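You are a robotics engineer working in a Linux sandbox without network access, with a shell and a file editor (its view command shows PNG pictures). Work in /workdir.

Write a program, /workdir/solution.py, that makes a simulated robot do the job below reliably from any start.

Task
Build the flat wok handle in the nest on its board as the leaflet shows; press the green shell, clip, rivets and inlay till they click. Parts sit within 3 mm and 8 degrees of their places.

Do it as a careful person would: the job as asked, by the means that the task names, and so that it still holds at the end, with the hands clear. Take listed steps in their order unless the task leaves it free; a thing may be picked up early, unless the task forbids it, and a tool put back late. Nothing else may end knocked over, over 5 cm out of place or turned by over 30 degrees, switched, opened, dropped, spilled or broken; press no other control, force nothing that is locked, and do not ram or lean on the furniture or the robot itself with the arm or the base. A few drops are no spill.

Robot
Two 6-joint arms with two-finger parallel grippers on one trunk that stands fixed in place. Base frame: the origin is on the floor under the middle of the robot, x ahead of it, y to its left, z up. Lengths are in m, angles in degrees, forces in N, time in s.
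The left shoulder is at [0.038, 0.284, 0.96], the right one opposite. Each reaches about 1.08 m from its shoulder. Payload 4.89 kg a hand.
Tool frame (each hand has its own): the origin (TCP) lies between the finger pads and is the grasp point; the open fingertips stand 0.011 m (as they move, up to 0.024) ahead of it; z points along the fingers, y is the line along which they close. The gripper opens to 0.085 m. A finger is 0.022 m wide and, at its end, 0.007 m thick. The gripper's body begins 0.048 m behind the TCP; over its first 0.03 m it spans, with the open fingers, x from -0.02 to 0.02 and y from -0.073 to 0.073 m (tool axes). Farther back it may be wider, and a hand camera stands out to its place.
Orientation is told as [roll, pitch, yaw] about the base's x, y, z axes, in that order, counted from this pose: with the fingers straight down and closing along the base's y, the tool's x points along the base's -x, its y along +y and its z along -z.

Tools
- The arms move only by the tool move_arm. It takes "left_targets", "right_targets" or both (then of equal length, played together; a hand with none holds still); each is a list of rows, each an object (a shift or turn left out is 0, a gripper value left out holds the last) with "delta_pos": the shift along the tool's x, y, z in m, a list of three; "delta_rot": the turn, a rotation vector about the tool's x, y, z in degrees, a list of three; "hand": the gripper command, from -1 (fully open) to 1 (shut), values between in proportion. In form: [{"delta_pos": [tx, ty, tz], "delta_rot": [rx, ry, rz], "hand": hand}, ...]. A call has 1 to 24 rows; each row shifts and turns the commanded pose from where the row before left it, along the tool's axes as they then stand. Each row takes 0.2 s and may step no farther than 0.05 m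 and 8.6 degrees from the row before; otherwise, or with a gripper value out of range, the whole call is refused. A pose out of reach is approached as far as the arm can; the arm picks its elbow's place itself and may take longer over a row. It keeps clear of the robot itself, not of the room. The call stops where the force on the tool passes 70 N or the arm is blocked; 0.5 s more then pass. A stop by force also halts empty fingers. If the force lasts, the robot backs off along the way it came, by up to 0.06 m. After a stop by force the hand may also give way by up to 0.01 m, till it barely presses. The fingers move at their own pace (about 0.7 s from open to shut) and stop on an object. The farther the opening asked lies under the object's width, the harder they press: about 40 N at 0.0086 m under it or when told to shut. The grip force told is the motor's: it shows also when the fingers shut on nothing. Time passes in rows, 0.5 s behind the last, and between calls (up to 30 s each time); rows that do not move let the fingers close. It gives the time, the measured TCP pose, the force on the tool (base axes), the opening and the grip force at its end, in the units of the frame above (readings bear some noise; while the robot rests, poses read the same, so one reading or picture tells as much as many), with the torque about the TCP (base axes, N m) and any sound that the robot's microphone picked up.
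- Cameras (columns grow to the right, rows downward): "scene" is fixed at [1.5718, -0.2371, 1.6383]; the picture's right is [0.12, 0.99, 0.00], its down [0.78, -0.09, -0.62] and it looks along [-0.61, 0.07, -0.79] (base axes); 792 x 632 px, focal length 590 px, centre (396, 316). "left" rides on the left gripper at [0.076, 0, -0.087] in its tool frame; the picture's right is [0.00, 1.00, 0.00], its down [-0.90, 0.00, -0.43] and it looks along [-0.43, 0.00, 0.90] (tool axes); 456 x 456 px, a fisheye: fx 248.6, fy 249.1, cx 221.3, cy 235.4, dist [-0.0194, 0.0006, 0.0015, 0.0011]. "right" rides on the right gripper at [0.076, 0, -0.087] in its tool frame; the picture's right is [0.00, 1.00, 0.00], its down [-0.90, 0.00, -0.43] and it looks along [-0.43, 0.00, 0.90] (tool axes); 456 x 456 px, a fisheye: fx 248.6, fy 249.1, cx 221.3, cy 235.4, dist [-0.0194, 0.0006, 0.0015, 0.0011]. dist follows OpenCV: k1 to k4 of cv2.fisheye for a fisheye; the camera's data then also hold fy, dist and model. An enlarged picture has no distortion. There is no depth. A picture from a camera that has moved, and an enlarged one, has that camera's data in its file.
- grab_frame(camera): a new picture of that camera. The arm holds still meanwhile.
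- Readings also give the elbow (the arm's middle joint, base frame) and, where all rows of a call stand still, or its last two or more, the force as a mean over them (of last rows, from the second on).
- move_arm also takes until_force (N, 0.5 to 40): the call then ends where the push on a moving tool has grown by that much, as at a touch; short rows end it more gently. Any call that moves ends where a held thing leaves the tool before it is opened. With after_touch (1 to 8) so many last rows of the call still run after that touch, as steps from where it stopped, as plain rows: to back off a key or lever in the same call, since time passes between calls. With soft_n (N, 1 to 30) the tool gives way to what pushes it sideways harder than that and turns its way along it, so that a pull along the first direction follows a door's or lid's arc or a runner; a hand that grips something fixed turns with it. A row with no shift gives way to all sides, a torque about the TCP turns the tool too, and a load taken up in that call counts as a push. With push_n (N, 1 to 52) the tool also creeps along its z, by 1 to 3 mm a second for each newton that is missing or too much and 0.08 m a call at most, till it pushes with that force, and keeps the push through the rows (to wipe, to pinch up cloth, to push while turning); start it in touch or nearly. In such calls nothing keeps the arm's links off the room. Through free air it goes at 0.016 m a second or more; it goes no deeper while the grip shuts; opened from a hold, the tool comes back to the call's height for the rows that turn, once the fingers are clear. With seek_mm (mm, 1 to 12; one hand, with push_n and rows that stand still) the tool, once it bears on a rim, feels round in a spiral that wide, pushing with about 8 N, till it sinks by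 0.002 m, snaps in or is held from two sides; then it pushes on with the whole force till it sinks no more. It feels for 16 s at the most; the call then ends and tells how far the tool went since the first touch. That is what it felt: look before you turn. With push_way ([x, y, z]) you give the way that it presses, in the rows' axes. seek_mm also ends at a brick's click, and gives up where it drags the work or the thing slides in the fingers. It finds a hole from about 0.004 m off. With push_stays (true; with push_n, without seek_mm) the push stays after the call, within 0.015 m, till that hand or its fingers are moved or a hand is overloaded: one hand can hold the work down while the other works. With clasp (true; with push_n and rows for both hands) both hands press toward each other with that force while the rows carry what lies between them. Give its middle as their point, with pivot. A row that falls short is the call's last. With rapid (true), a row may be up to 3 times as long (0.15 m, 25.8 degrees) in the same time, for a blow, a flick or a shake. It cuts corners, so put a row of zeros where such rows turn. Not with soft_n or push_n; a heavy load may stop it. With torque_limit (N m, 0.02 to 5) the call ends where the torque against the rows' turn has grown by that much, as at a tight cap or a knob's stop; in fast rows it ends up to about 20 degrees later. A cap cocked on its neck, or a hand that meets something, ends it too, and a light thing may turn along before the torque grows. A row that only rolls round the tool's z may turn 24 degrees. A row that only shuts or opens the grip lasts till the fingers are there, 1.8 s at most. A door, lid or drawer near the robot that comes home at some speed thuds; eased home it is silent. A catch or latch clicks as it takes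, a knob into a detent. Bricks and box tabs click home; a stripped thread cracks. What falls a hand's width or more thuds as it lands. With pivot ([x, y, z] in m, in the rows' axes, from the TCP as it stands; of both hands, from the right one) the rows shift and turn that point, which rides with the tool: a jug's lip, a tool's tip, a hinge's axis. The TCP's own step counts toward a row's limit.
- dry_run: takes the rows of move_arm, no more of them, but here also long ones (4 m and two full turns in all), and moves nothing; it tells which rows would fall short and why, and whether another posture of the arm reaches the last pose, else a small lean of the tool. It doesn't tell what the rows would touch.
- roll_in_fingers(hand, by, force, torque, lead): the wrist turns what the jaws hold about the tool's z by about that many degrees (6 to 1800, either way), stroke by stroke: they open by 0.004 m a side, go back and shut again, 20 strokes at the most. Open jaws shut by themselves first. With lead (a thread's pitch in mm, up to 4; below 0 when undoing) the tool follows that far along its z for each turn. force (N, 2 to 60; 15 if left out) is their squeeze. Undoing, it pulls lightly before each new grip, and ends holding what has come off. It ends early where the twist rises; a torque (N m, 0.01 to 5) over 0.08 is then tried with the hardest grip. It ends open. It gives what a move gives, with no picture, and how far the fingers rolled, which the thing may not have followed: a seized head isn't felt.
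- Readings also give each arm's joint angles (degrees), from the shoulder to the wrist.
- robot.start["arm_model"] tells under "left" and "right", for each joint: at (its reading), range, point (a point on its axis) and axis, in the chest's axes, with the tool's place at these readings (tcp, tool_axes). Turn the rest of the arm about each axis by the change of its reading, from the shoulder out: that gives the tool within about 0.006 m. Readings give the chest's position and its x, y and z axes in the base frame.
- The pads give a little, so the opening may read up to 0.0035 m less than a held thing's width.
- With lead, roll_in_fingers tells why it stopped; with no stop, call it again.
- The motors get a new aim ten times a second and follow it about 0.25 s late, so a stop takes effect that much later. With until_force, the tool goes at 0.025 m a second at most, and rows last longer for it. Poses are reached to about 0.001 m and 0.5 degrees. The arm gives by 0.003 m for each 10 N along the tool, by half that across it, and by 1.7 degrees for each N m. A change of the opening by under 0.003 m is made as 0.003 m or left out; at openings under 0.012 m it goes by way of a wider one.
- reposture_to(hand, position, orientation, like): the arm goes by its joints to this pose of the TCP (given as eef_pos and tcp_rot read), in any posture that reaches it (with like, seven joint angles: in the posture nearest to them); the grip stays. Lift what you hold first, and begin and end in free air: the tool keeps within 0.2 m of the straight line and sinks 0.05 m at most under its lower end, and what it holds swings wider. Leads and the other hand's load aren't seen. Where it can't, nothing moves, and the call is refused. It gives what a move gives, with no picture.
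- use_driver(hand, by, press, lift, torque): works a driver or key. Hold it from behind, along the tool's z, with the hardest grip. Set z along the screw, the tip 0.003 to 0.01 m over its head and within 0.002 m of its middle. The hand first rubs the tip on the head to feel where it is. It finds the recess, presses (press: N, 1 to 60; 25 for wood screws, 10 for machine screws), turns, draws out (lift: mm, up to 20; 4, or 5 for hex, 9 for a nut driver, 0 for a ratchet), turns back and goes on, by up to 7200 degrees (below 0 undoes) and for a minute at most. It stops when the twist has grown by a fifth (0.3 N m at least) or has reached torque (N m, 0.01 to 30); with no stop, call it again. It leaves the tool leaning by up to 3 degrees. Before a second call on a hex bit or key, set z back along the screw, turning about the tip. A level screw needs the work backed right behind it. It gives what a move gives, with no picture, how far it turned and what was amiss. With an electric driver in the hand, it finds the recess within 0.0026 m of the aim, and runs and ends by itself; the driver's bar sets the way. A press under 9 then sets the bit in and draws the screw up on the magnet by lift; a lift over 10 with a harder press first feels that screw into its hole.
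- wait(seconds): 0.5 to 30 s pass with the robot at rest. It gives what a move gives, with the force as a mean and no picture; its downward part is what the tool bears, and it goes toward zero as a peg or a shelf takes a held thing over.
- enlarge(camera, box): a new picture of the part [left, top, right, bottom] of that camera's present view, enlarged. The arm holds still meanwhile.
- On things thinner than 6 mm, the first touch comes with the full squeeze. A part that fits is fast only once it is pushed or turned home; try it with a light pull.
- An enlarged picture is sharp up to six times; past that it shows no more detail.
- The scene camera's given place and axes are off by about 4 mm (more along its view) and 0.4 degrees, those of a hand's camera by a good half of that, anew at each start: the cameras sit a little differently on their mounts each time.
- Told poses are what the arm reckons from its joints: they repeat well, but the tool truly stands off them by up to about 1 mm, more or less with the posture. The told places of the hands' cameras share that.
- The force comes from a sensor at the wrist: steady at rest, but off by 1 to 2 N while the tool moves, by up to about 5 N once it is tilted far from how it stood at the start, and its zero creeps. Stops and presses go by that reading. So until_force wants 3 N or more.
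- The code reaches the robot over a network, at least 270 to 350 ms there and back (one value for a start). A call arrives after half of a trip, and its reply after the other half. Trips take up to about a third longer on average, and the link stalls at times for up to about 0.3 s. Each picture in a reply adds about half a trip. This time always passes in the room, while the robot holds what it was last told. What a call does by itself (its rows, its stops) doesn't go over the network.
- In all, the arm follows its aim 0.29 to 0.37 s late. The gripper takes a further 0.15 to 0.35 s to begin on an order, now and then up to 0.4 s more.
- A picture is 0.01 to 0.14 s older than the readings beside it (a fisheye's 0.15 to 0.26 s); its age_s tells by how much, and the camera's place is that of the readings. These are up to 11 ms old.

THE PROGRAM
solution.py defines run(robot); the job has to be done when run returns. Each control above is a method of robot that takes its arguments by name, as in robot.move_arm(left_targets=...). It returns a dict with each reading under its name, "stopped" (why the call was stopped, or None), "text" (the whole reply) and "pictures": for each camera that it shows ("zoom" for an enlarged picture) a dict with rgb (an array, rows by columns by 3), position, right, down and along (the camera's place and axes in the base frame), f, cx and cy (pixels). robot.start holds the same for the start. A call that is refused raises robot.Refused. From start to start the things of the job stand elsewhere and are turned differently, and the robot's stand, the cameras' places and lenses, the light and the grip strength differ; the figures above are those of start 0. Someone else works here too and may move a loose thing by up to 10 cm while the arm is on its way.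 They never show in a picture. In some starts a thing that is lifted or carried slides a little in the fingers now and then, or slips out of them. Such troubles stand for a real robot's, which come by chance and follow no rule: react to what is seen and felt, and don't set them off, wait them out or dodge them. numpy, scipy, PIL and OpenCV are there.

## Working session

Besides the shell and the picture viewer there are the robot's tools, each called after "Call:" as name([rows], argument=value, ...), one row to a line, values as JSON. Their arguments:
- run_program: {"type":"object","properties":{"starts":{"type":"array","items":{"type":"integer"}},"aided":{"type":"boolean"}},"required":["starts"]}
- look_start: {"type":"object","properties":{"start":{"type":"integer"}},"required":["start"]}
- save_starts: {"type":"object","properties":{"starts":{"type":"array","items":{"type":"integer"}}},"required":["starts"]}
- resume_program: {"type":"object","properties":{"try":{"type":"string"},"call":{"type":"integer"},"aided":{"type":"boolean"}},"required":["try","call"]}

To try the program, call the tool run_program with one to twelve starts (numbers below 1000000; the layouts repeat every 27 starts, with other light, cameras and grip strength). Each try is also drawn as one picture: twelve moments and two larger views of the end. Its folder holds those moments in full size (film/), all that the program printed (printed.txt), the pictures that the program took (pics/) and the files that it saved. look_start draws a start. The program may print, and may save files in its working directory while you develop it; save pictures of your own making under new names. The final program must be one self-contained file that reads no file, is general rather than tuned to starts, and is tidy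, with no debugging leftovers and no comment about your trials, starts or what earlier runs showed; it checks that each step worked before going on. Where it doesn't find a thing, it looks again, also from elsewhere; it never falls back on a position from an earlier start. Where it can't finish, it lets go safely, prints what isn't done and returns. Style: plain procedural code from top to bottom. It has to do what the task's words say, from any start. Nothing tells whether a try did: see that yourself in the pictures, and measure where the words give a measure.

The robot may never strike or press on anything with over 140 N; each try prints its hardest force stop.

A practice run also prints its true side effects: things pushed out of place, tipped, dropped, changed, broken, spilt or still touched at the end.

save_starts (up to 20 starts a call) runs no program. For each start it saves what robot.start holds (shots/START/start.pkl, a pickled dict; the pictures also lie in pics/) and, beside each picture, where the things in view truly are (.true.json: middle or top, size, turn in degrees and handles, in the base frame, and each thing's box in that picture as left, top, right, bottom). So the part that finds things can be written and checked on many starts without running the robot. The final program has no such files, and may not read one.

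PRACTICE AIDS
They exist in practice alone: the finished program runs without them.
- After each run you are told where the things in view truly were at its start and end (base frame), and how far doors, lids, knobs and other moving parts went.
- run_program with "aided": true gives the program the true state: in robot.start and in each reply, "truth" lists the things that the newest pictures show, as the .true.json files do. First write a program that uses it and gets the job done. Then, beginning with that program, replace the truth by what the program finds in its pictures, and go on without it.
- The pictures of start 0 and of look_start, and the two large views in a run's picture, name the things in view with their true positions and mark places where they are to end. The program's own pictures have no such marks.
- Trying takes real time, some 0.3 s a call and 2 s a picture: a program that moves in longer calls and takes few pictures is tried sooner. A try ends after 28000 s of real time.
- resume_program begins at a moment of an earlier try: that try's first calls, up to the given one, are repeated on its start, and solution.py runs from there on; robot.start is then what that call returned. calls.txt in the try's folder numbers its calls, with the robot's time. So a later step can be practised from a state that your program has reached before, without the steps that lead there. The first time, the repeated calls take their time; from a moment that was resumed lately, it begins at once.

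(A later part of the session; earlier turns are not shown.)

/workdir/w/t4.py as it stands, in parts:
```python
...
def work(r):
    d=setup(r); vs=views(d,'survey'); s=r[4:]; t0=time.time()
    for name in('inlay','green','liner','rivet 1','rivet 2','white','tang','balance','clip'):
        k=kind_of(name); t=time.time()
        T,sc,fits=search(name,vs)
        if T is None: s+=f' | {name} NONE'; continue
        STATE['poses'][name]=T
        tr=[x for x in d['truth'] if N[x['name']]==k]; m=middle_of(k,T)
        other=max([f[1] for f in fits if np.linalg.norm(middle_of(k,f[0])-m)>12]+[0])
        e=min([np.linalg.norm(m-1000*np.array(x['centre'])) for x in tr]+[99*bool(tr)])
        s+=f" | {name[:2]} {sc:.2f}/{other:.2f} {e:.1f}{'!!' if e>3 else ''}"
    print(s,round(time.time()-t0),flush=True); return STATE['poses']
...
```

```bash
cd /workdir && sed -i "s/if e>3 else/if e>4 else/" w/t4.py && timeout 570 python w/t4.py | cut -c1-210
```

```text
start27 | in 0.64/0.57 0.0 | gr 0.49/0.00 1.1 | li 0.43/0.00 0.9 | ri 0.57/0.48 0.6 | ri 0.48/0.00 0.9 | wh 0.72/0.00 1.0 | ta 0.73/0.00 1.5 | ba 0.60/0.00 1.2 | cl 0.58/0.33 0.9 25
start9 | in 0.53/0.44 0.0 | gr 0.43/0.21 2.4 | li 0.52/0.00 2.6 | ri 0.52/0.51 2.9 | ri 0.51/0.00 2.4 | wh 0.54/0.39 2.5 | ta 0.48/0.00 3.3 | ba 0.42/0.00 2.8 | cl 0.51/0.00 3.0 26
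start38 | in 0.53/0.42 0.0 | gr 0.52/0.00 2.4 | li 0.38/0.00 2.8 | ri 0.45/0.41 3.3 | ri 0.41/0.18 3.5 | wh 0.61/0.00 2.8 | ta 0.44/0.00 3.6 | ba 0.59/0.00 3.4 | cl 0.54/0.00 2.7 17
start28 | in 0.62/0.47 0.0 | gr 0.46/0.00 1.7 | li 0.42/0.00 2.0 | ri 0.51/0.48 1.2 | ri 0.48/0.00 1.1 | wh 0.70/0.43 1.3 | ta 0.57/0.00 1.7 | ba 0.49/0.00 1.7 | cl 0.70/0.00 2.1 22
start43 | in 0.64/0.57 0.0 | gr 0.53/0.00 0.9 | li 0.54/0.00 0.7 | ri 0.59/0.48 1.0 | ri 0.48/0.00 0.6 | wh 0.74/0.00 1.0 | ta 0.68/0.00 1.0 | ba 0.59/0.00 0.4 | cl 0.73/0.00 0.5 20
start47 | in 0.53/0.48 0.0 | gr 0.46/0.00 1.7 | li 0.49/0.00 3.1 | ri 0.61/0.37 2.3 | ri 0.37/0.28 1.9 | wh 0.51/0.31 2.2 | ta 0.51/0.00 2.2 | ba 0.55/0.00 2.3 | cl 0.53/0.00 2.1 21
start52 | in 0.62/0.49 0.0 | gr 0.42/0.32 1.0 | li 0.61/0.00 0.9 | ri 0.55/0.53 1.8 | ri 0.53/0.00 1.5 | wh 0.76/0.32 0.7 | ta 0.52/0.00 1.8 | ba 0.51/0.00 1.1 | cl 0.63/0.28 1.1 20
start29 | in 0.82/0.57 0.0 | gr 0.49/0.33 3.3 | li 0.59/0.00 2.9 | ri 0.57/0.36 3.4 | ri 0.36/0.00 4.8!! | wh 0.70/0.00 2.9 | ta 0.60/0.00 2.7 | ba 0.64/0.00 2.7 | cl 0.63/0.00 3.1 20
start31 | in 0.61/0.47 0.0 | gr 0.54/0.00 1.4 | li 0.44/0.00 3.1 | ri 0.55/0.42 2.3 | ri 0.42/0.00 1.8 | wh 0.65/0.00 2.5 | ta 0.54/0.00 1.9 | ba 0.58/0.22 2.1 | cl 0.58/0.00 1.5 17
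start32 | in 0.65/0.57 0.0 | gr 0.64/0.00 2.5 | li 0.40/0.00 1.6 | ri 0.58/0.53 1.2 | ri 0.53/0.00 2.0 | wh 0.63/0.40 2.5 | ta 0.65/0.00 2.4 | ba 0.52/0.41 3.0 | cl 0.67/0.00 2.3 20
start33 | in 0.62/0.59 0.0 | gr 0.54/0.00 0.9 | li 0.41/0.00 0.8 | ri 0.52/0.34 1.1 | ri 0.34/0.00 4.3!! | wh 0.63/0.32 1.0 | ta 0.69/0.00 1.2 | ba 0.56/0.00 0.9 | cl 0.59/0.00 1.2 19
start34 | in 0.60/0.55 0.0 | gr 0.59/0.00 0.7 | li 0.29/0.00 1.2 | ri 0.46/0.40 0.8 | ri 0.40/0.20 1.3 | wh 0.66/0.00 0.3 | ta 0.59/0.00 0.9 | ba 0.34/0.34 99.0!! | cl 0.56/0.00 0.6 21
start35 | in 0.59/0.53 0.0 | gr 0.52/0.00 2.3 | li 0.53/0.00 2.0 | ri 0.54/0.53 2.0 | ri 0.53/0.00 1.5 | wh 0.68/0.28 1.8 | ta 0.53/0.00 1.5 | ba 0.55/0.00 1.7 | cl 0.63/0.00 2.3 17
start37 | in 0.70/0.51 0.0 | gr 0.47/0.31 1.2 | li 0.45/0.00 1.6 | ri 0.53/0.39 1.1 | ri 0.39/0.00 1.5 | wh 0.66/0.41 1.3 | ta 0.60/0.00 1.3 | ba 0.50/0.00 2.0 | cl 0.58/0.00 2.0 19
start40 | in 0.53/0.00 0.0 | gr 0.55/0.33 1.2 | li 0.40/0.00 1.0 | ri 0.52/0.38 1.0 | ri 0.38/0.00 1.6 | wh 0.66/0.00 0.6 | ta 0.71/0.00 0.8 | ba 0.57/0.35 0.8 | cl 0.47/0.26 1.1 16
start42 | in 0.64/0.62 0.0 | gr 0.50/0.00 2.3 | li 0.44/0.00 1.7 | ri 0.71/0.56 2.6 | ri 0.56/0.00 1.6 | wh 0.74/0.00 1.5 | ta 0.61/0.00 2.3 | ba 0.51/0.00 0.4 | cl 0.64/0.00 1.7 14
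start45 | in 0.51/0.50 0.0 | gr 0.39/0.00 1.1 | li 0.52/0.00 1.0 | ri 0.58/0.48 0.9 | ri 0.48/0.00 1.1 | wh 0.61/0.40 1.1 | ta 0.53/0.00 1.6 | ba 0.64/0.00 1.3 | cl 0.59/0.00 1.1 15
start49 | in 0.60/0.54 0.0 | gr 0.38/0.29 4.7!! | li 0.57/0.00 1.4 | ri 0.60/0.55 1.5 | ri 0.55/0.00 0.8 | wh 0.78/0.38 1.5 | ta 0.60/0.00 1.1 | ba 0.60/0.00 1.6 | cl 0.51/0.00 1.4 16
start51 | in 0.63/0.57 0.0 | gr 0.53/0.00 2.8 | li 0.44/0.00 2.0 | ri 0.57/0.50 2.2 | ri 0.50/0.00 3.0 | wh 0.77/0.38 2.6 | ta 0.54/0.00 2.8 | ba 0.62/0.00 3.2 | cl 0.71/0.00 2.9 16
```

```bash
cd /workdir; ls; wc -l src/*; cat src/a_geom.py src/b_models.py
```

```text
pics
runs
shots
solution.py
src
start0
w
  177 src/a_geom.py
   76 src/b_models.py
  208 src/c_fit.py
  345 src/d_arm.py
   88 src/e_board.py
  128 src/f_find.py
 1022 total
import cv2
import numpy as np
from scipy.spatial import ConvexHull
from scipy.spatial.transform import Rotation

X, Y, Z = np.eye(3)


# ---------------------------------------------------------------- poses (4 x 4, in mm)

def unit(v):
    return v / (np.linalg.norm(v, axis=-1, keepdims=True) + 1e-12)


def dot(a, b):
    return (a * b).sum(-1)


def cross(a, b):
    return a[..., [1, 2, 0]] * b[..., [2, 0, 1]] - a[..., [2, 0, 1]] * b[..., [1, 2, 0]]


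def turn(axis, degrees):
    T = np.eye(4)
    T[:3, :3] = cv2.Rodrigues(np.radians(degrees) * unit(np.array(axis, float)))[0]
    return T


def shift(x, y, z):
    T = np.eye(4)
    T[:3, 3] = x, y, z
    return T


def frame(x, y, z, origin):
    T = np.eye(4)
    T[:3] = np.transpose([x, y, z, origin])
    return T


def inv(T):
    return np.linalg.inv(T)


def apply(T, points):
    return np.asarray(points) @ T[:3, :3].T + T[:3, 3]


def from_twist(t):
    T = shift(*t[:3])
    T[:3, :3] = cv2.Rodrigues(np.array(t[3:], float))[0]
    return T


def to_twist(T):
    return np.r_[T[:3, 3], Rotation.from_matrix(T[:3, :3]).as_rotvec()]


def angle_between(a, b):
    return np.degrees(np.arccos(np.clip(unit(a) @ unit(b), -1, 1)))


# ---------------------------------------------------------------- shapes

def box(x0, x1, y0, y1, z0, z1):
    return np.array([[x, y, z] for x in (x0, x1) for y in (y0, y1) for z in (z0, z1)], float)


def prism(outline, z0, z1):
    return np.array([[x, y, z] for x, y in outline for z in (z0, z1)], float)


def circle(x, y, z, radius, count=24):
    a = np.arange(count) * 2 * np.pi / count
    return np.c_[x + radius * np.cos(a), y + radius * np.sin(a), np.full(count, z)]


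def lathe(x, y, profile):
    return np.vstack([circle(x, y, z, radius) for radius, z in profile])


def rounded(x0, x1, half, r0, r1, steps):
    """Outline of a rectangle whose corners at x0 and x1 have the radii r0 and r1."""
    a = np.linspace(0, np.pi / 2, steps + 1)
    side = np.vstack([np.c_[x0 + r0 - r0 * np.cos(a), half - r0 + r0 * np.sin(a)],
                      np.c_[x1 - r1 + r1 * np.sin(a), half - r1 + r1 * np.cos(a)]])
    return np.vstack([side, side[::-1] * [1, -1]])


def planes_of(vertices):
    return np.unique(np.round(ConvexHull(vertices).equations, 6), axis=0)


def distance_to(solids, points):
    """How far the points lie outside the nearest of the convex solids (below 0: inside)."""
    return np.min([(points @ planes[:, :3].T + planes[:, 3]).max(-1) for planes in solids], axis=0)


def make_model(colour, solids, lines=(), spacing=1.5, plain=()):
    """Edge samples of convex solids (vertices, edge radius) and of closed lines on faces (points, normal).

    The plain solids take up room and hide edges, but show none of their own.
    """
    edges = []
    for vertices, radius in solids:
        hull = ConvexHull(vertices)
        for i, (simplex, around) in enumerate(zip(hull.simplices, hull.neighbors)):
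            for k, j in enumerate(around):
                n1, n2 = hull.equations[i, :3], hull.equations[j, :3]
                if i < j and n1 @ n2 < 0.9999:
                    a, b = vertices[np.delete(simplex, k)]
                    edges.append((a, b, n1, n2, radius, n1 @ n2 < 0.8, True))
    for points, normal in lines:
        edges += [(a, b, normal, normal, 0, True, False) for a, b in zip(points, np.roll(points, 1, 0))]
    rows, corners = [], []
    for a, b, n1, n2, radius, crease, outline in edges:
        length = np.linalg.norm(b - a)
        count = int(np.ceil(length / spacing))
        core = radius * (n1 + n2) / (1 + n1 @ n2)
        for t in (np.arange(count) + 0.5) / count:
            corners.append(a + t * (b - a))
            rows.append(np.r_[corners[-1] - core, unit(b - a), n1, n2, radius, length / count, crease, outline])
    rows, corners = np.array(rows), np.array(corners)
    bodies = [vertices for vertices, _ in solids] + list(plain)
    planes = [planes_of(vertices) for vertices in bodies]
    n1, n2 = rows[:, 6:9], rows[:, 9:12]
    covered = np.minimum(distance_to(planes, corners + 0.1 * n1 - 0.03 * n2),
                         distance_to(planes, corners + 0.1 * n2 - 0.03 * n1)) < 0
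    flush = covered & (distance_to(planes, corners + 0.1 * (n1 + n2)) > 0)
    return {'colour': colour, 'edges': rows[~flush], 'solids': bodies, 'planes': planes,
            'own planes': planes[:len(solids)], 'vertices': np.vstack([vertices for vertices, _ in solids]), 'seen from': {}}


def hidden(points, eye, solids):
    """Which of the points are behind one of the convex solids, seen from the eye."""
    out, columns = np.zeros(len(points), bool), np.float32(np.c_[points, np.ones(len(points))].T)
    for planes in solids:
        start, end = np.float32(planes) @ columns + np.float32(0.08), np.float32(planes[:, :3] @ eye + planes[:, 3])
        front = end > 0
        near = (start[front] <= 0).all(0)
        if near.any():
            start = start[:, near]
            t = start / (start - end[:, None] + np.float32(1e-6))
            out[near] |= np.where(start[~front] > 0, t[~front], 0).max(0, initial=0) < t[front].min(0, initial=1)
    return out


BORDER, INSIDE, ANY = 0, 1, 2


def visible_edges(model, eye, up):
    """The model's edge samples that show from the eye (model frame): points, directions, lengths and sorts.

    A BORDER has the part's colour on one side only, which its direction tells; INSIDE has it on both sides.
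    Pale parts take on the colour of the wood wherever they do not face up.
    """
    e = model['edges']
    ray = unit(eye - e[:, :3])
    front1, front2 = dot(ray, e[:, 6:9]), dot(ray, e[:, 9:12])
    outline = (front1 * front2 < 0) & (e[:, 15] > 0)
    keep = outline | ((front1 > 0.03) & (front2 > 0.03) & (e[:, 14] > 0))
    e, ray, outline, first = e[keep], ray[keep], outline[keep], front1[keep] > 0
    n1, n2 = e[:, 6:9], e[:, 9:12]
    middle, across = unit(n1 + n2), unit(cross(ray, e[:, 3:6]))
    side = np.sign(dot(across, middle))
    points = e[:, :3] + e[:, 12:13] * np.where(outline[:, None], side[:, None] * across, middle)
    corner = e[:, :3] + e[:, 12:13] * (n1 + n2) / (1 + dot(n1, n2))[:, None]
    seen = ~hidden(corner, eye, model['planes'])
    border = outline & ~hidden(corner + 0.6 * side[:, None] * across - 200 * ray, eye, model['own planes'])
    sort = np.where(border, BORDER, INSIDE)
    if model['colour'] == 'pale':
        up1, up2 = n1 @ up > 0.75, n2 @ up > 0.75
        sort = np.where(np.where(outline, border & np.where(first, up1, up2), up1 != up2), BORDER, ANY)
        side = np.where(outline, side, np.sign(dot(across, n2 - n1)) * np.where(up1, 1, -1))
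    sort[e[:, 15] == 0] = ANY
    tangents = np.where(side[:, None] < 0, -e[:, 3:6], e[:, 3:6])
    return points[seen], tangents[seen], e[seen, 13], sort[seen]


# ---------------------------------------------------------------- the parts, the board and what stands round it

def lower_shell_model():
    outer, inner = rounded(-82.6, 82.6, 17.6, 0, 14.6, 4), rounded(-82.6, 79.85, 14.85, 0, 11.85, 4)
    solids = [(prism(outer, 0, 4.1), 0), (lathe(66.1, 0, [(11.15, 4.1), (11.15, 8.5)]), 0)]
    solids += [(box(-82.6, 68, s * 14.85, s * 17.6, 0, 8.55), 0.4) for s in (1, -1)]
    solids += [(prism([*outer[i:i + 2], *inner[i:i + 2]], 0, 8.55), 0.4) for i in range(5, 14)]
    solids += [(lathe(x, 0, [(3.9, 4.1), (3.9, 11.9), (2.6, 14.45)]), 0) for x in (-63.8, -37.8)]
    solids += [(box(x - 1.5, x + 1.5, -14.85, 14.85, 4.1, 8.5), 0.4) for x in (-17.1, 31.55)]
    nest = [box(-30, 50, s * 19, s * 27.5, 0, 5) for s in (1, -1)] + [box(83.6, 93, -12, 12, 0, 4.5)]
    nest += [box(-91.6, -83.4, s * 4, s * 16, 0, 3.5) for s in (1, -1)]
    return make_model('neutral', solids, [(circle(66.1, 0, 8.5, 8.5), Z)], 2, nest)


def green_shell_model():
    solids = [(prism(rounded(-83, 83, 18, 1, 15.2, 4), 12.1, 14.5), 0.3),
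              (prism(rounded(67.8, 83, 18, 0, 15.2, 4), 0, 12.1), 0.3)]
    solids += [(box(-83, 67.8, s * 15, s * 18, 0, 12.1), 0.3) for s in (1, -1)]
    rim = np.array([[-23.6, -13.6, 16], [49.4, -13.6, 16], [49.4, 13.6, 16], [-23.6, 13.6, 16]])
    holes = [circle(-64, 0, 14.5, 3.65), circle(-38, 0, 14.5, 3.65), circle(66.1, 0, 14.5, 8.25)]
    return make_model('green', solids, [(line, Z) for line in holes + [rim]], 2, [box(-24.5, 50.5, -14.5, 14.5, 14.5, 15.9)])


def tang_model():
    flange = np.array([[x, s * y, z] for x in (-36.5, -34.45) for s in (1, -1)
                       for y, z in ((11, 0), (23.45, 13.1), (23.45, 27))])
    lines = [(circle(x, 0, z, 4.68), n) for x in (-0.5, 25.5) for z, n in ((2.8, Z), (0, -Z))]
    lines += [(circle(z, y, x, 2.5, 12)[:, ::-1], n) for x, n in ((-36.5, -X), (-34.45, X))
              for y, z in ((17, 20.1), (-17, 20.1), (0, 8.1))]
    return make_model('pale', [(prism(rounded(-34.45, 36.5, 11, 0, 4.1, 2), 0, 2.8), 0), (flange, 0)], lines, 1.3)


def white_block_model():
    holes = [(circle(x, 0, s * 5.85, 4.68), s * Z) for x in (13, -13) for s in (1, -1)]
    return make_model('pale', [(prism(rounded(-24, 24, 11.5, 3.05, 3.05, 2), -5.85, 5.85), 0.3)], holes, 1.2)


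def balance_block_model():
    return make_model('pale', [(box(-22, 22, -13.5, 13.5, -7, 7), 1.8)], [], 1.2)


def liner_model():
    tube = lathe(0, 0, [(7.2, -9.6), (7.65, -9.1), (7.65, 8.55), (6.75, 9.6)])
    return make_model('brass', [(tube, 0)], [(circle(0, 0, s * 9.6, 5.4), s * Z) for s in (1, -1)], 1)


def clip_model():
    legs = [(box(-5, 5, s * 18.45, s * 20.4, -10.9, 9.1), 0.5) for s in (1, -1)]
    return make_model('pale', [(box(-5, 5, -20.4, 20.4, 9.1, 10.9), 0.5)] + legs, [], 1)


def rivet_model():
    head = lathe(0, 0, [(6, 0), (6, 5.85), (5.75, 6.4), (5.1, 6.65)])
    return make_model('black', [(head, 0), (lathe(0, 0, [(3.35, 0), (3.35, -6.4), (2.1, -8.05)]), 0)], [], 0.8)


def inlay_model():
    stripes = [(np.array([[x - 3.75, -8.55, 3], [x - 2, -8.55, 3], [x + 3.75, 8.55, 3], [x + 2, 8.55, 3]]), Z)
               for x in 4.9 * np.arange(-6, 7)]
    return make_model('red', [(box(-35, 35, -12, 12, -3, 3), 0.8)], stripes, 2)


MODELS = {'lower': lower_shell_model(), 'tang': tang_model(), 'white': white_block_model(),
          'balance': balance_block_model(), 'liner': liner_model(), 'green': green_shell_model(),
          'clip': clip_model(), 'rivet': rivet_model(), 'inlay': inlay_model()}

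# The board's frame: origin in the middle of its top, x from the handle's neck to its eye, z up.
NEST = shift(125, -45, 0)
BOARD_HALF, BOARD_THICKNESS = np.array([250, 110]), 9
GROUND = [box(-250, 250, -110, 110, -9, 0), box(-520, 800, -146, 800, -60, -9), box(-214, -136, -78, -62, 0, 9),
          lathe(-90, -70, [(8.3, 0), (8.3, 10)]), lathe(-40, -70, [(8.3, 0), (8.3, 10)])]
CLUTTER = [np.array([[x, y, z] for x in (270, 800) for y, z in ((-108, -9), (-15, 270), (15, 270), (105, -9))]),
           lathe(-143, 327, [(90, -9), (163, 60), (163, 85)]), box(100, 300, 185, 500, -9, 70),
           box(300, 800, 125, 500, -9, 160), box(-700, -300, 230, 500, -9, 150), box(-700, 800, 460, 800, -9, 450)]
```

```bash
cd /workdir; cat src/c_fit.py
```

```text
# ---------------------------------------------------------------- fitting models to the edges in pictures

STATE = {}
MOUNT = {'left': np.eye(4), 'right': np.eye(4)}
WOOD, USUAL_WOOD = {}, np.array([5.33, 5.24, 5.04])


def make_view(picture, camera):
    """A picture with its camera and its colour gradients, scaled so that 1 is a clear edge."""
    rgb = picture['rgb'].astype(np.float32)
    image = cv2.GaussianBlur(np.log(rgb + 30), (0, 0), 1.0)
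    gx, gy = cv2.Scharr(image, -1, 1, 0) / 32, cv2.Scharr(image, -1, 0, 1) / 32
    level = max(0.012, 3.5 * float(np.median(np.sqrt((gx * gx + gy * gy).sum(2)))))
    told = frame(picture['right'], picture['down'], picture['along'], 1000 * np.array(picture['position']))
    told[:3, :3] = Rotation.from_matrix(told[:3, :3]).as_matrix()
    return {'rgb': rgb, 'gx': gx / level, 'gy': gy / level, 'camera': camera, 'told': told, 'f': picture['f'],
            'centre': np.array([picture['cx'], picture['cy']]) - 0.5, 'screens': [], 'likeness': {}, 'maps': {}}


def camera_pose(view):
    return view['told'] @ MOUNT[view['camera']]


def project(view, points):
    q = apply(inv(camera_pose(view)), points)
    return q[..., :2] / np.maximum(q[..., 2:], 1) * view['f'] + view['centre']


def sample(image, pixels):
    pixels = pixels.astype(np.float32)
    return cv2.remap(image, pixels[..., 0], pixels[..., 1], cv2.INTER_LINEAR, borderMode=cv2.BORDER_CONSTANT)


def in_picture(view, pixels, margin=3):
    (height, width), x, y = view['rgb'].shape[:2], pixels[..., 0], pixels[..., 1]
    return (x > margin) & (y > margin) & (x < width - 1 - margin) & (y < height - 1 - margin)


def ramp(values, zero, one):
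    return np.clip((values - zero) / (one - zero), 0, 1)


def likeness(view, colour):
    """How much each pixel looks like that colour (0 to 1), judged against the board's wood."""
    if colour not in view['likeness']:
        logs = np.log(cv2.GaussianBlur(view['rgb'], (0, 0), 0.8) + 12) - WOOD.get(view['camera'], USUAL_WOOD)
        light, red, yellow = logs.mean(2), logs[..., 0] - logs[..., 1], logs[..., 1] - logs[..., 2]
        warm, untinted = red + yellow, ramp(red, -0.28, -0.2) * ramp(red, 0.3, 0.15)
        pale = ramp(warm, -0.05, -0.18) * untinted * ramp(light, -1, -0.6)
        black = ramp(light + 2.5 * warm, -0.7, -1.1) * untinted * ramp(light, -0.2, -0.45)
        view['likeness'][colour] = {
            'pale': pale, 'black': black, 'neutral': np.maximum(pale, black),
            'green': np.maximum(ramp(red, -0.14, -0.3) * ramp(yellow, -0.2, -0.1), 0.7 * pale * ramp(light, -0.4, -0.1)),
            'red': ramp(red - yellow, 0.2, 0.6), 'brass': ramp(yellow, 0.15, 0.35)}[colour].astype(np.float32)
    return view['likeness'][colour]


def colour_fit(sort, inner, outer):
    """How well the likeness on the two sides of an edge suits its sort."""
    suits = np.where(sort == BORDER, inner * (1 - 0.65 * outer), np.where(sort == INSIDE, np.minimum(inner, outer), 1))
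    return 0.1 + 0.9 * suits


def draw_edges(model, T, view, crop=True):
    """The model's visible edge samples at pose T: places in the model and the camera, pixels, normals and so on."""
    eye = camera_pose(view)
    M = inv(eye) @ T
    origin = inv(M)[:3, 3]
    key = tuple(np.round(np.r_[40 * unit(origin), 8 * np.log(np.linalg.norm(origin)), 4 * T[2, :3]]))
    if len(model['seen from']) > 1500:
        model['seen from'].clear()
    if key not in model['seen from']:
        model['seen from'][key] = visible_edges(model, origin, T[2, :3])
    points, tangents, lengths, sorts = model['seen from'][key]
    q, t = apply(M, points), tangents @ M[:3, :3].T
    depth = np.maximum(q[:, 2:], 1)
    pixels = q[:, :2] / depth * view['f'] + view['centre']
    along = t[:, :2] - q[:, :2] / depth * t[:, 2:]
    keep = q[:, 2] > 20
    if crop:
        keep &= in_picture(view, pixels) & ~hidden(apply(T, points), eye[:3, 3], view['screens'])
    edges = {'points': points, 'seen': q, 'pixels': pixels, 'normals': unit(along)[:, ::-1] * [1, -1],
             'lengths': lengths * np.linalg.norm(along, axis=1), 'sorts': sorts}
    return {key: values[keep] for key, values in edges.items()}


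def match_edges(view, colour, edges, reach, beside):
    """Offset along each normal to the likeliest edge within reach (pixels), and how clear that edge is (0 to 1)."""
    normals, steps = np.float32(edges['normals']), np.arange(-np.ceil(reach) - 1, np.ceil(reach) + 2, dtype=np.float32)
    line = np.float32(edges['pixels'])[:, None] + steps[:, None] * normals[:, None]
    nx, ny = normals[:, :1, None], normals[:, 1:, None]
    side = normals[:, None, ::-1] * np.float32([1, -1])
    gx, gy = (sample(view[g], line - side) + sample(view[g], line + side) for g in ('gx', 'gy'))
    across, along = (np.sqrt(np.einsum('ijk,ijk->ij', g, g)) / 2 for g in (gx * nx + gy * ny, gy * nx - gx * ny))
    left, here, right = across[:, :-2], across[:, 1:-1], across[:, 2:]
    strength = np.where((here > left) & (here >= right), np.maximum(here - 1.5 * along[:, 1:-1], 0), 0)
    suits = colour_fit(edges['sorts'][:, None], *(sample(likeness(view, colour), line[:, 1:-1] + k * normals[:, None])
                                                  for k in (-beside, beside)))
    best = np.argmax(np.minimum(strength, 12) ** 0.6 * suits * np.exp(-(steps[1:-1] / reach) ** 2), axis=1)
    pick = np.arange(len(best)), best
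    fine = 0.5 * (left - right)[pick] / np.minimum((left - 2 * here + right)[pick], -1e-6)
    return steps[1:-1][best] + np.clip(fine, -0.5, 0.5), np.clip(strength[pick] - 0.4, 0, 1) * suits[pick]


def edge_equations(model, T, view, reach):
    """Misfits (mm), weights, the misfits' derivatives by the model's twist and by the camera's, and full weights."""
    edges = draw_edges(model, T, view)
    points, q, normals = edges['points'], edges['seen'], edges['normals']
    if len(points) < 4:
        return np.zeros(0), np.zeros(0), np.zeros((0, 6)), np.zeros((0, 6)), np.zeros(0)
    scale = view['f'] / q[:, 2]
    reach = max(reach * scale.mean(), 1.8)
    offset, clear = match_edges(view, model['colour'], edges, reach, float(max(2, 0.7 * scale.mean())))
    normal = np.c_[normals, -dot(normals, q[:, :2]) / q[:, 2]]
    own = normal @ (inv(camera_pose(view)) @ T)[:3, :3]
    full = edges['lengths'] * np.where(edges['sorts'] == BORDER, 1, 0.5)
    weight = full * clear / (1 + (offset / (0.5 * reach)) ** 2)
    return offset / scale, weight, np.hstack([own, cross(points, own)]), -np.hstack([normal, cross(q, normal)]), full


def stiffness_of(T, spread, axes=np.eye(4)):
    """The stiffness that holds pose T within spread (3 x mm, 3 x degrees) along the given axes."""
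    R = np.kron(np.eye(2), axes[:3, :3].T @ T[:3, :3])
    return R.T @ np.diag(1 / np.r_[spread[:3], np.radians(spread[3:])] ** 2) @ R


def fit(model, T, views, stiffness, reaches=(2, 2, 1, 1, 0.5, 0.5), anchor=None):
    """The pose near T that lays the model's edges on those of the views, held to the anchor by the stiffness."""
    anchor = T if anchor is None else anchor
    for reach in reaches:
        A, b = stiffness.copy(), stiffness @ to_twist(inv(T) @ anchor)
        for view in views:
            misfit, weight, J, _, full = edge_equations(model, T, view, reach)
            weight *= 80 / max(full.sum(), 80) / reach
            A += J.T * weight @ J
            b += J.T * weight @ misfit
        T = T @ from_twist(np.linalg.solve(A + np.diag([0.1, 0.1, 0.1, 3, 3, 3]), b))
    return T


def support(model, T, views, reach=0.7):
    """The share of the model's visible edges that the views show."""
    found = total = 0.0
    for view in views:
        _, weight, _, _, full = edge_equations(model, T, view, reach)
        found, total = found + weight.sum(), total + full.sum()
    return found / (total + 3)


def edge_maps(view, colour, cell):
    """Coarse maps of where the view has edges of each sort and of each of 16 directions, in cells of so many pixels."""
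    if (colour, cell) not in view['maps']:
        power = view['gx'] ** 2 + view['gy'] ** 2
        gx, gy = (np.take_along_axis(view[g], power.argmax(2)[..., None], 2)[..., 0] for g in ('gx', 'gy'))
        y, x = np.nonzero(cv2.Canny(np.int16(200 * gx), np.int16(200 * gy), 50, 110, L2gradient=True))
        clear = np.clip(np.sqrt(power[y, x].sum(1)) - 0.4, 0, 1)
        normals, angle = unit(np.c_[gx[y, x], gy[y, x]]), np.arctan2(gy[y, x], gx[y, x]) * 8 / np.pi
        sides = [likeness(view, colour)[tuple(np.clip(np.round(np.c_[x, y] + k * normals).astype(int), 0,
                                                      np.array(gx.shape[::-1]) - 1).T[::-1])] for k in (-2, 2)]
        maps = np.zeros((3, 16, gx.shape[0] // cell + 1, gx.shape[1] // cell + 1), np.uint8)
        for sort, flip, k in np.ndindex(3, 2, 3):
            way = np.round(angle).astype(int) + k - 1
            value = clear * np.clip(1.7 - np.abs(way - angle), 0, 1) * colour_fit(sort, sides[flip], sides[1 - flip])
            np.maximum.at(maps[sort], ((way + 8 * flip) % 16, y // cell, x // cell), np.uint8(255 * value))
        flat = maps.reshape(-1, maps.shape[-1])
        near, far = (cv2.dilate(flat, np.ones((n, n), np.uint8)) for n in (3, 5))
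        view['maps'][colour, cell] = cv2.addWeighted(cv2.addWeighted(flat, 0.35, near, 0.45, 0), 1, far, 0.2, 0).reshape(maps.shape)
    return view['maps'][colour, cell]


def sweep(model, T, view, offsets, grain, count=60):
    """How much of the model's edges the view shows to about grain mm, and of how much, for T shifted by each offset."""
    edges = draw_edges(model, T, view, crop=np.abs(offsets).max() < 15)
    if len(edges['lengths']) < 4:
        return np.zeros((2, len(offsets)))
    weights = np.cumsum(edges['lengths'] * np.where(edges['sorts'] == BORDER, 1, 0.5))
    picks = np.searchsorted(weights, (np.arange(count) + 0.5) / count * weights[-1])
    cell = min((2, 3, 5, 8), key=lambda size: abs(size - grain * view['f'] / edges['seen'][picks, 2].mean()))
    maps = edge_maps(view, model['colour'], cell)
    height, width = maps.shape[2:]
    lens = np.c_[np.diag([view['f'], view['f'], cell])[:, :2], np.r_[view['centre'] + 0.5, cell]] / cell
    x, y, z = np.float32(lens @ edges['seen'][picks].T)[..., None] + np.float32(lens @ (offsets @ camera_pose(view)[:3, :3]).T)[:, None]
    x, y = np.int32(x / z), np.int32(y / z)
    inside = (x > 0) & (y > 0) & (x < width - 1) & (y < height - 1)
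    way = np.round(np.arctan2(*edges['normals'][picks].T[::-1]) * 8 / np.pi).astype(int) % 16
    found = maps.take((np.int32((16 * edges['sorts'][picks] + way) * height)[:, None] + y) * width + x, mode='clip') * inside
    return np.array([found.sum(0, np.int32) / 255, 0.15 * count + 0.85 * inside.sum(0, np.int32)]) * weights[-1] / count


def settle(model, T, views, spread, axes=np.eye(4), tries=8):
    """The best of several fits within spread (3 x mm, 3 x degrees, along the axes) of pose T, and its support."""
    random, spread = np.random.default_rng(0), np.array(spread, float)
    stiffness, grain = stiffness_of(T, spread, axes), np.clip(spread[:3].max() / 4, 0.8, 2)
    starts = []
    for i in range(tries):
        turned = from_twist(np.r_[0, 0, 0, axes[:3, :3] @ np.radians(spread[3:] * random.uniform(-1, 1, 3) * (i > 0))]) @ T
        turned[:3, 3] = T[:3, 3]
        offsets = spread[:3] * random.uniform(-1, 1, (300, 3)) @ axes[:3, :3].T
        found, total = sum(sweep(model, turned, view, offsets, grain) for view in views)
        scores = found / (total + 3)
        starts.append((scores.max(), shift(*offsets[np.argmax(scores)]) @ turned))
    starts = [T] + [pose for _, pose in sorted(starts, key=lambda start: -start[0])[:2]]
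    poses = [fit(model, pose, views, stiffness, (2, 1.5, 1), T) for pose in starts]
    pose = max(poses, key=lambda pose: support(model, pose, views, 1))
    pose = fit(model, pose, views, stiffness, (1, 1, 0.6, 0.6, 0.5), T)
    return pose, support(model, pose, views)
```

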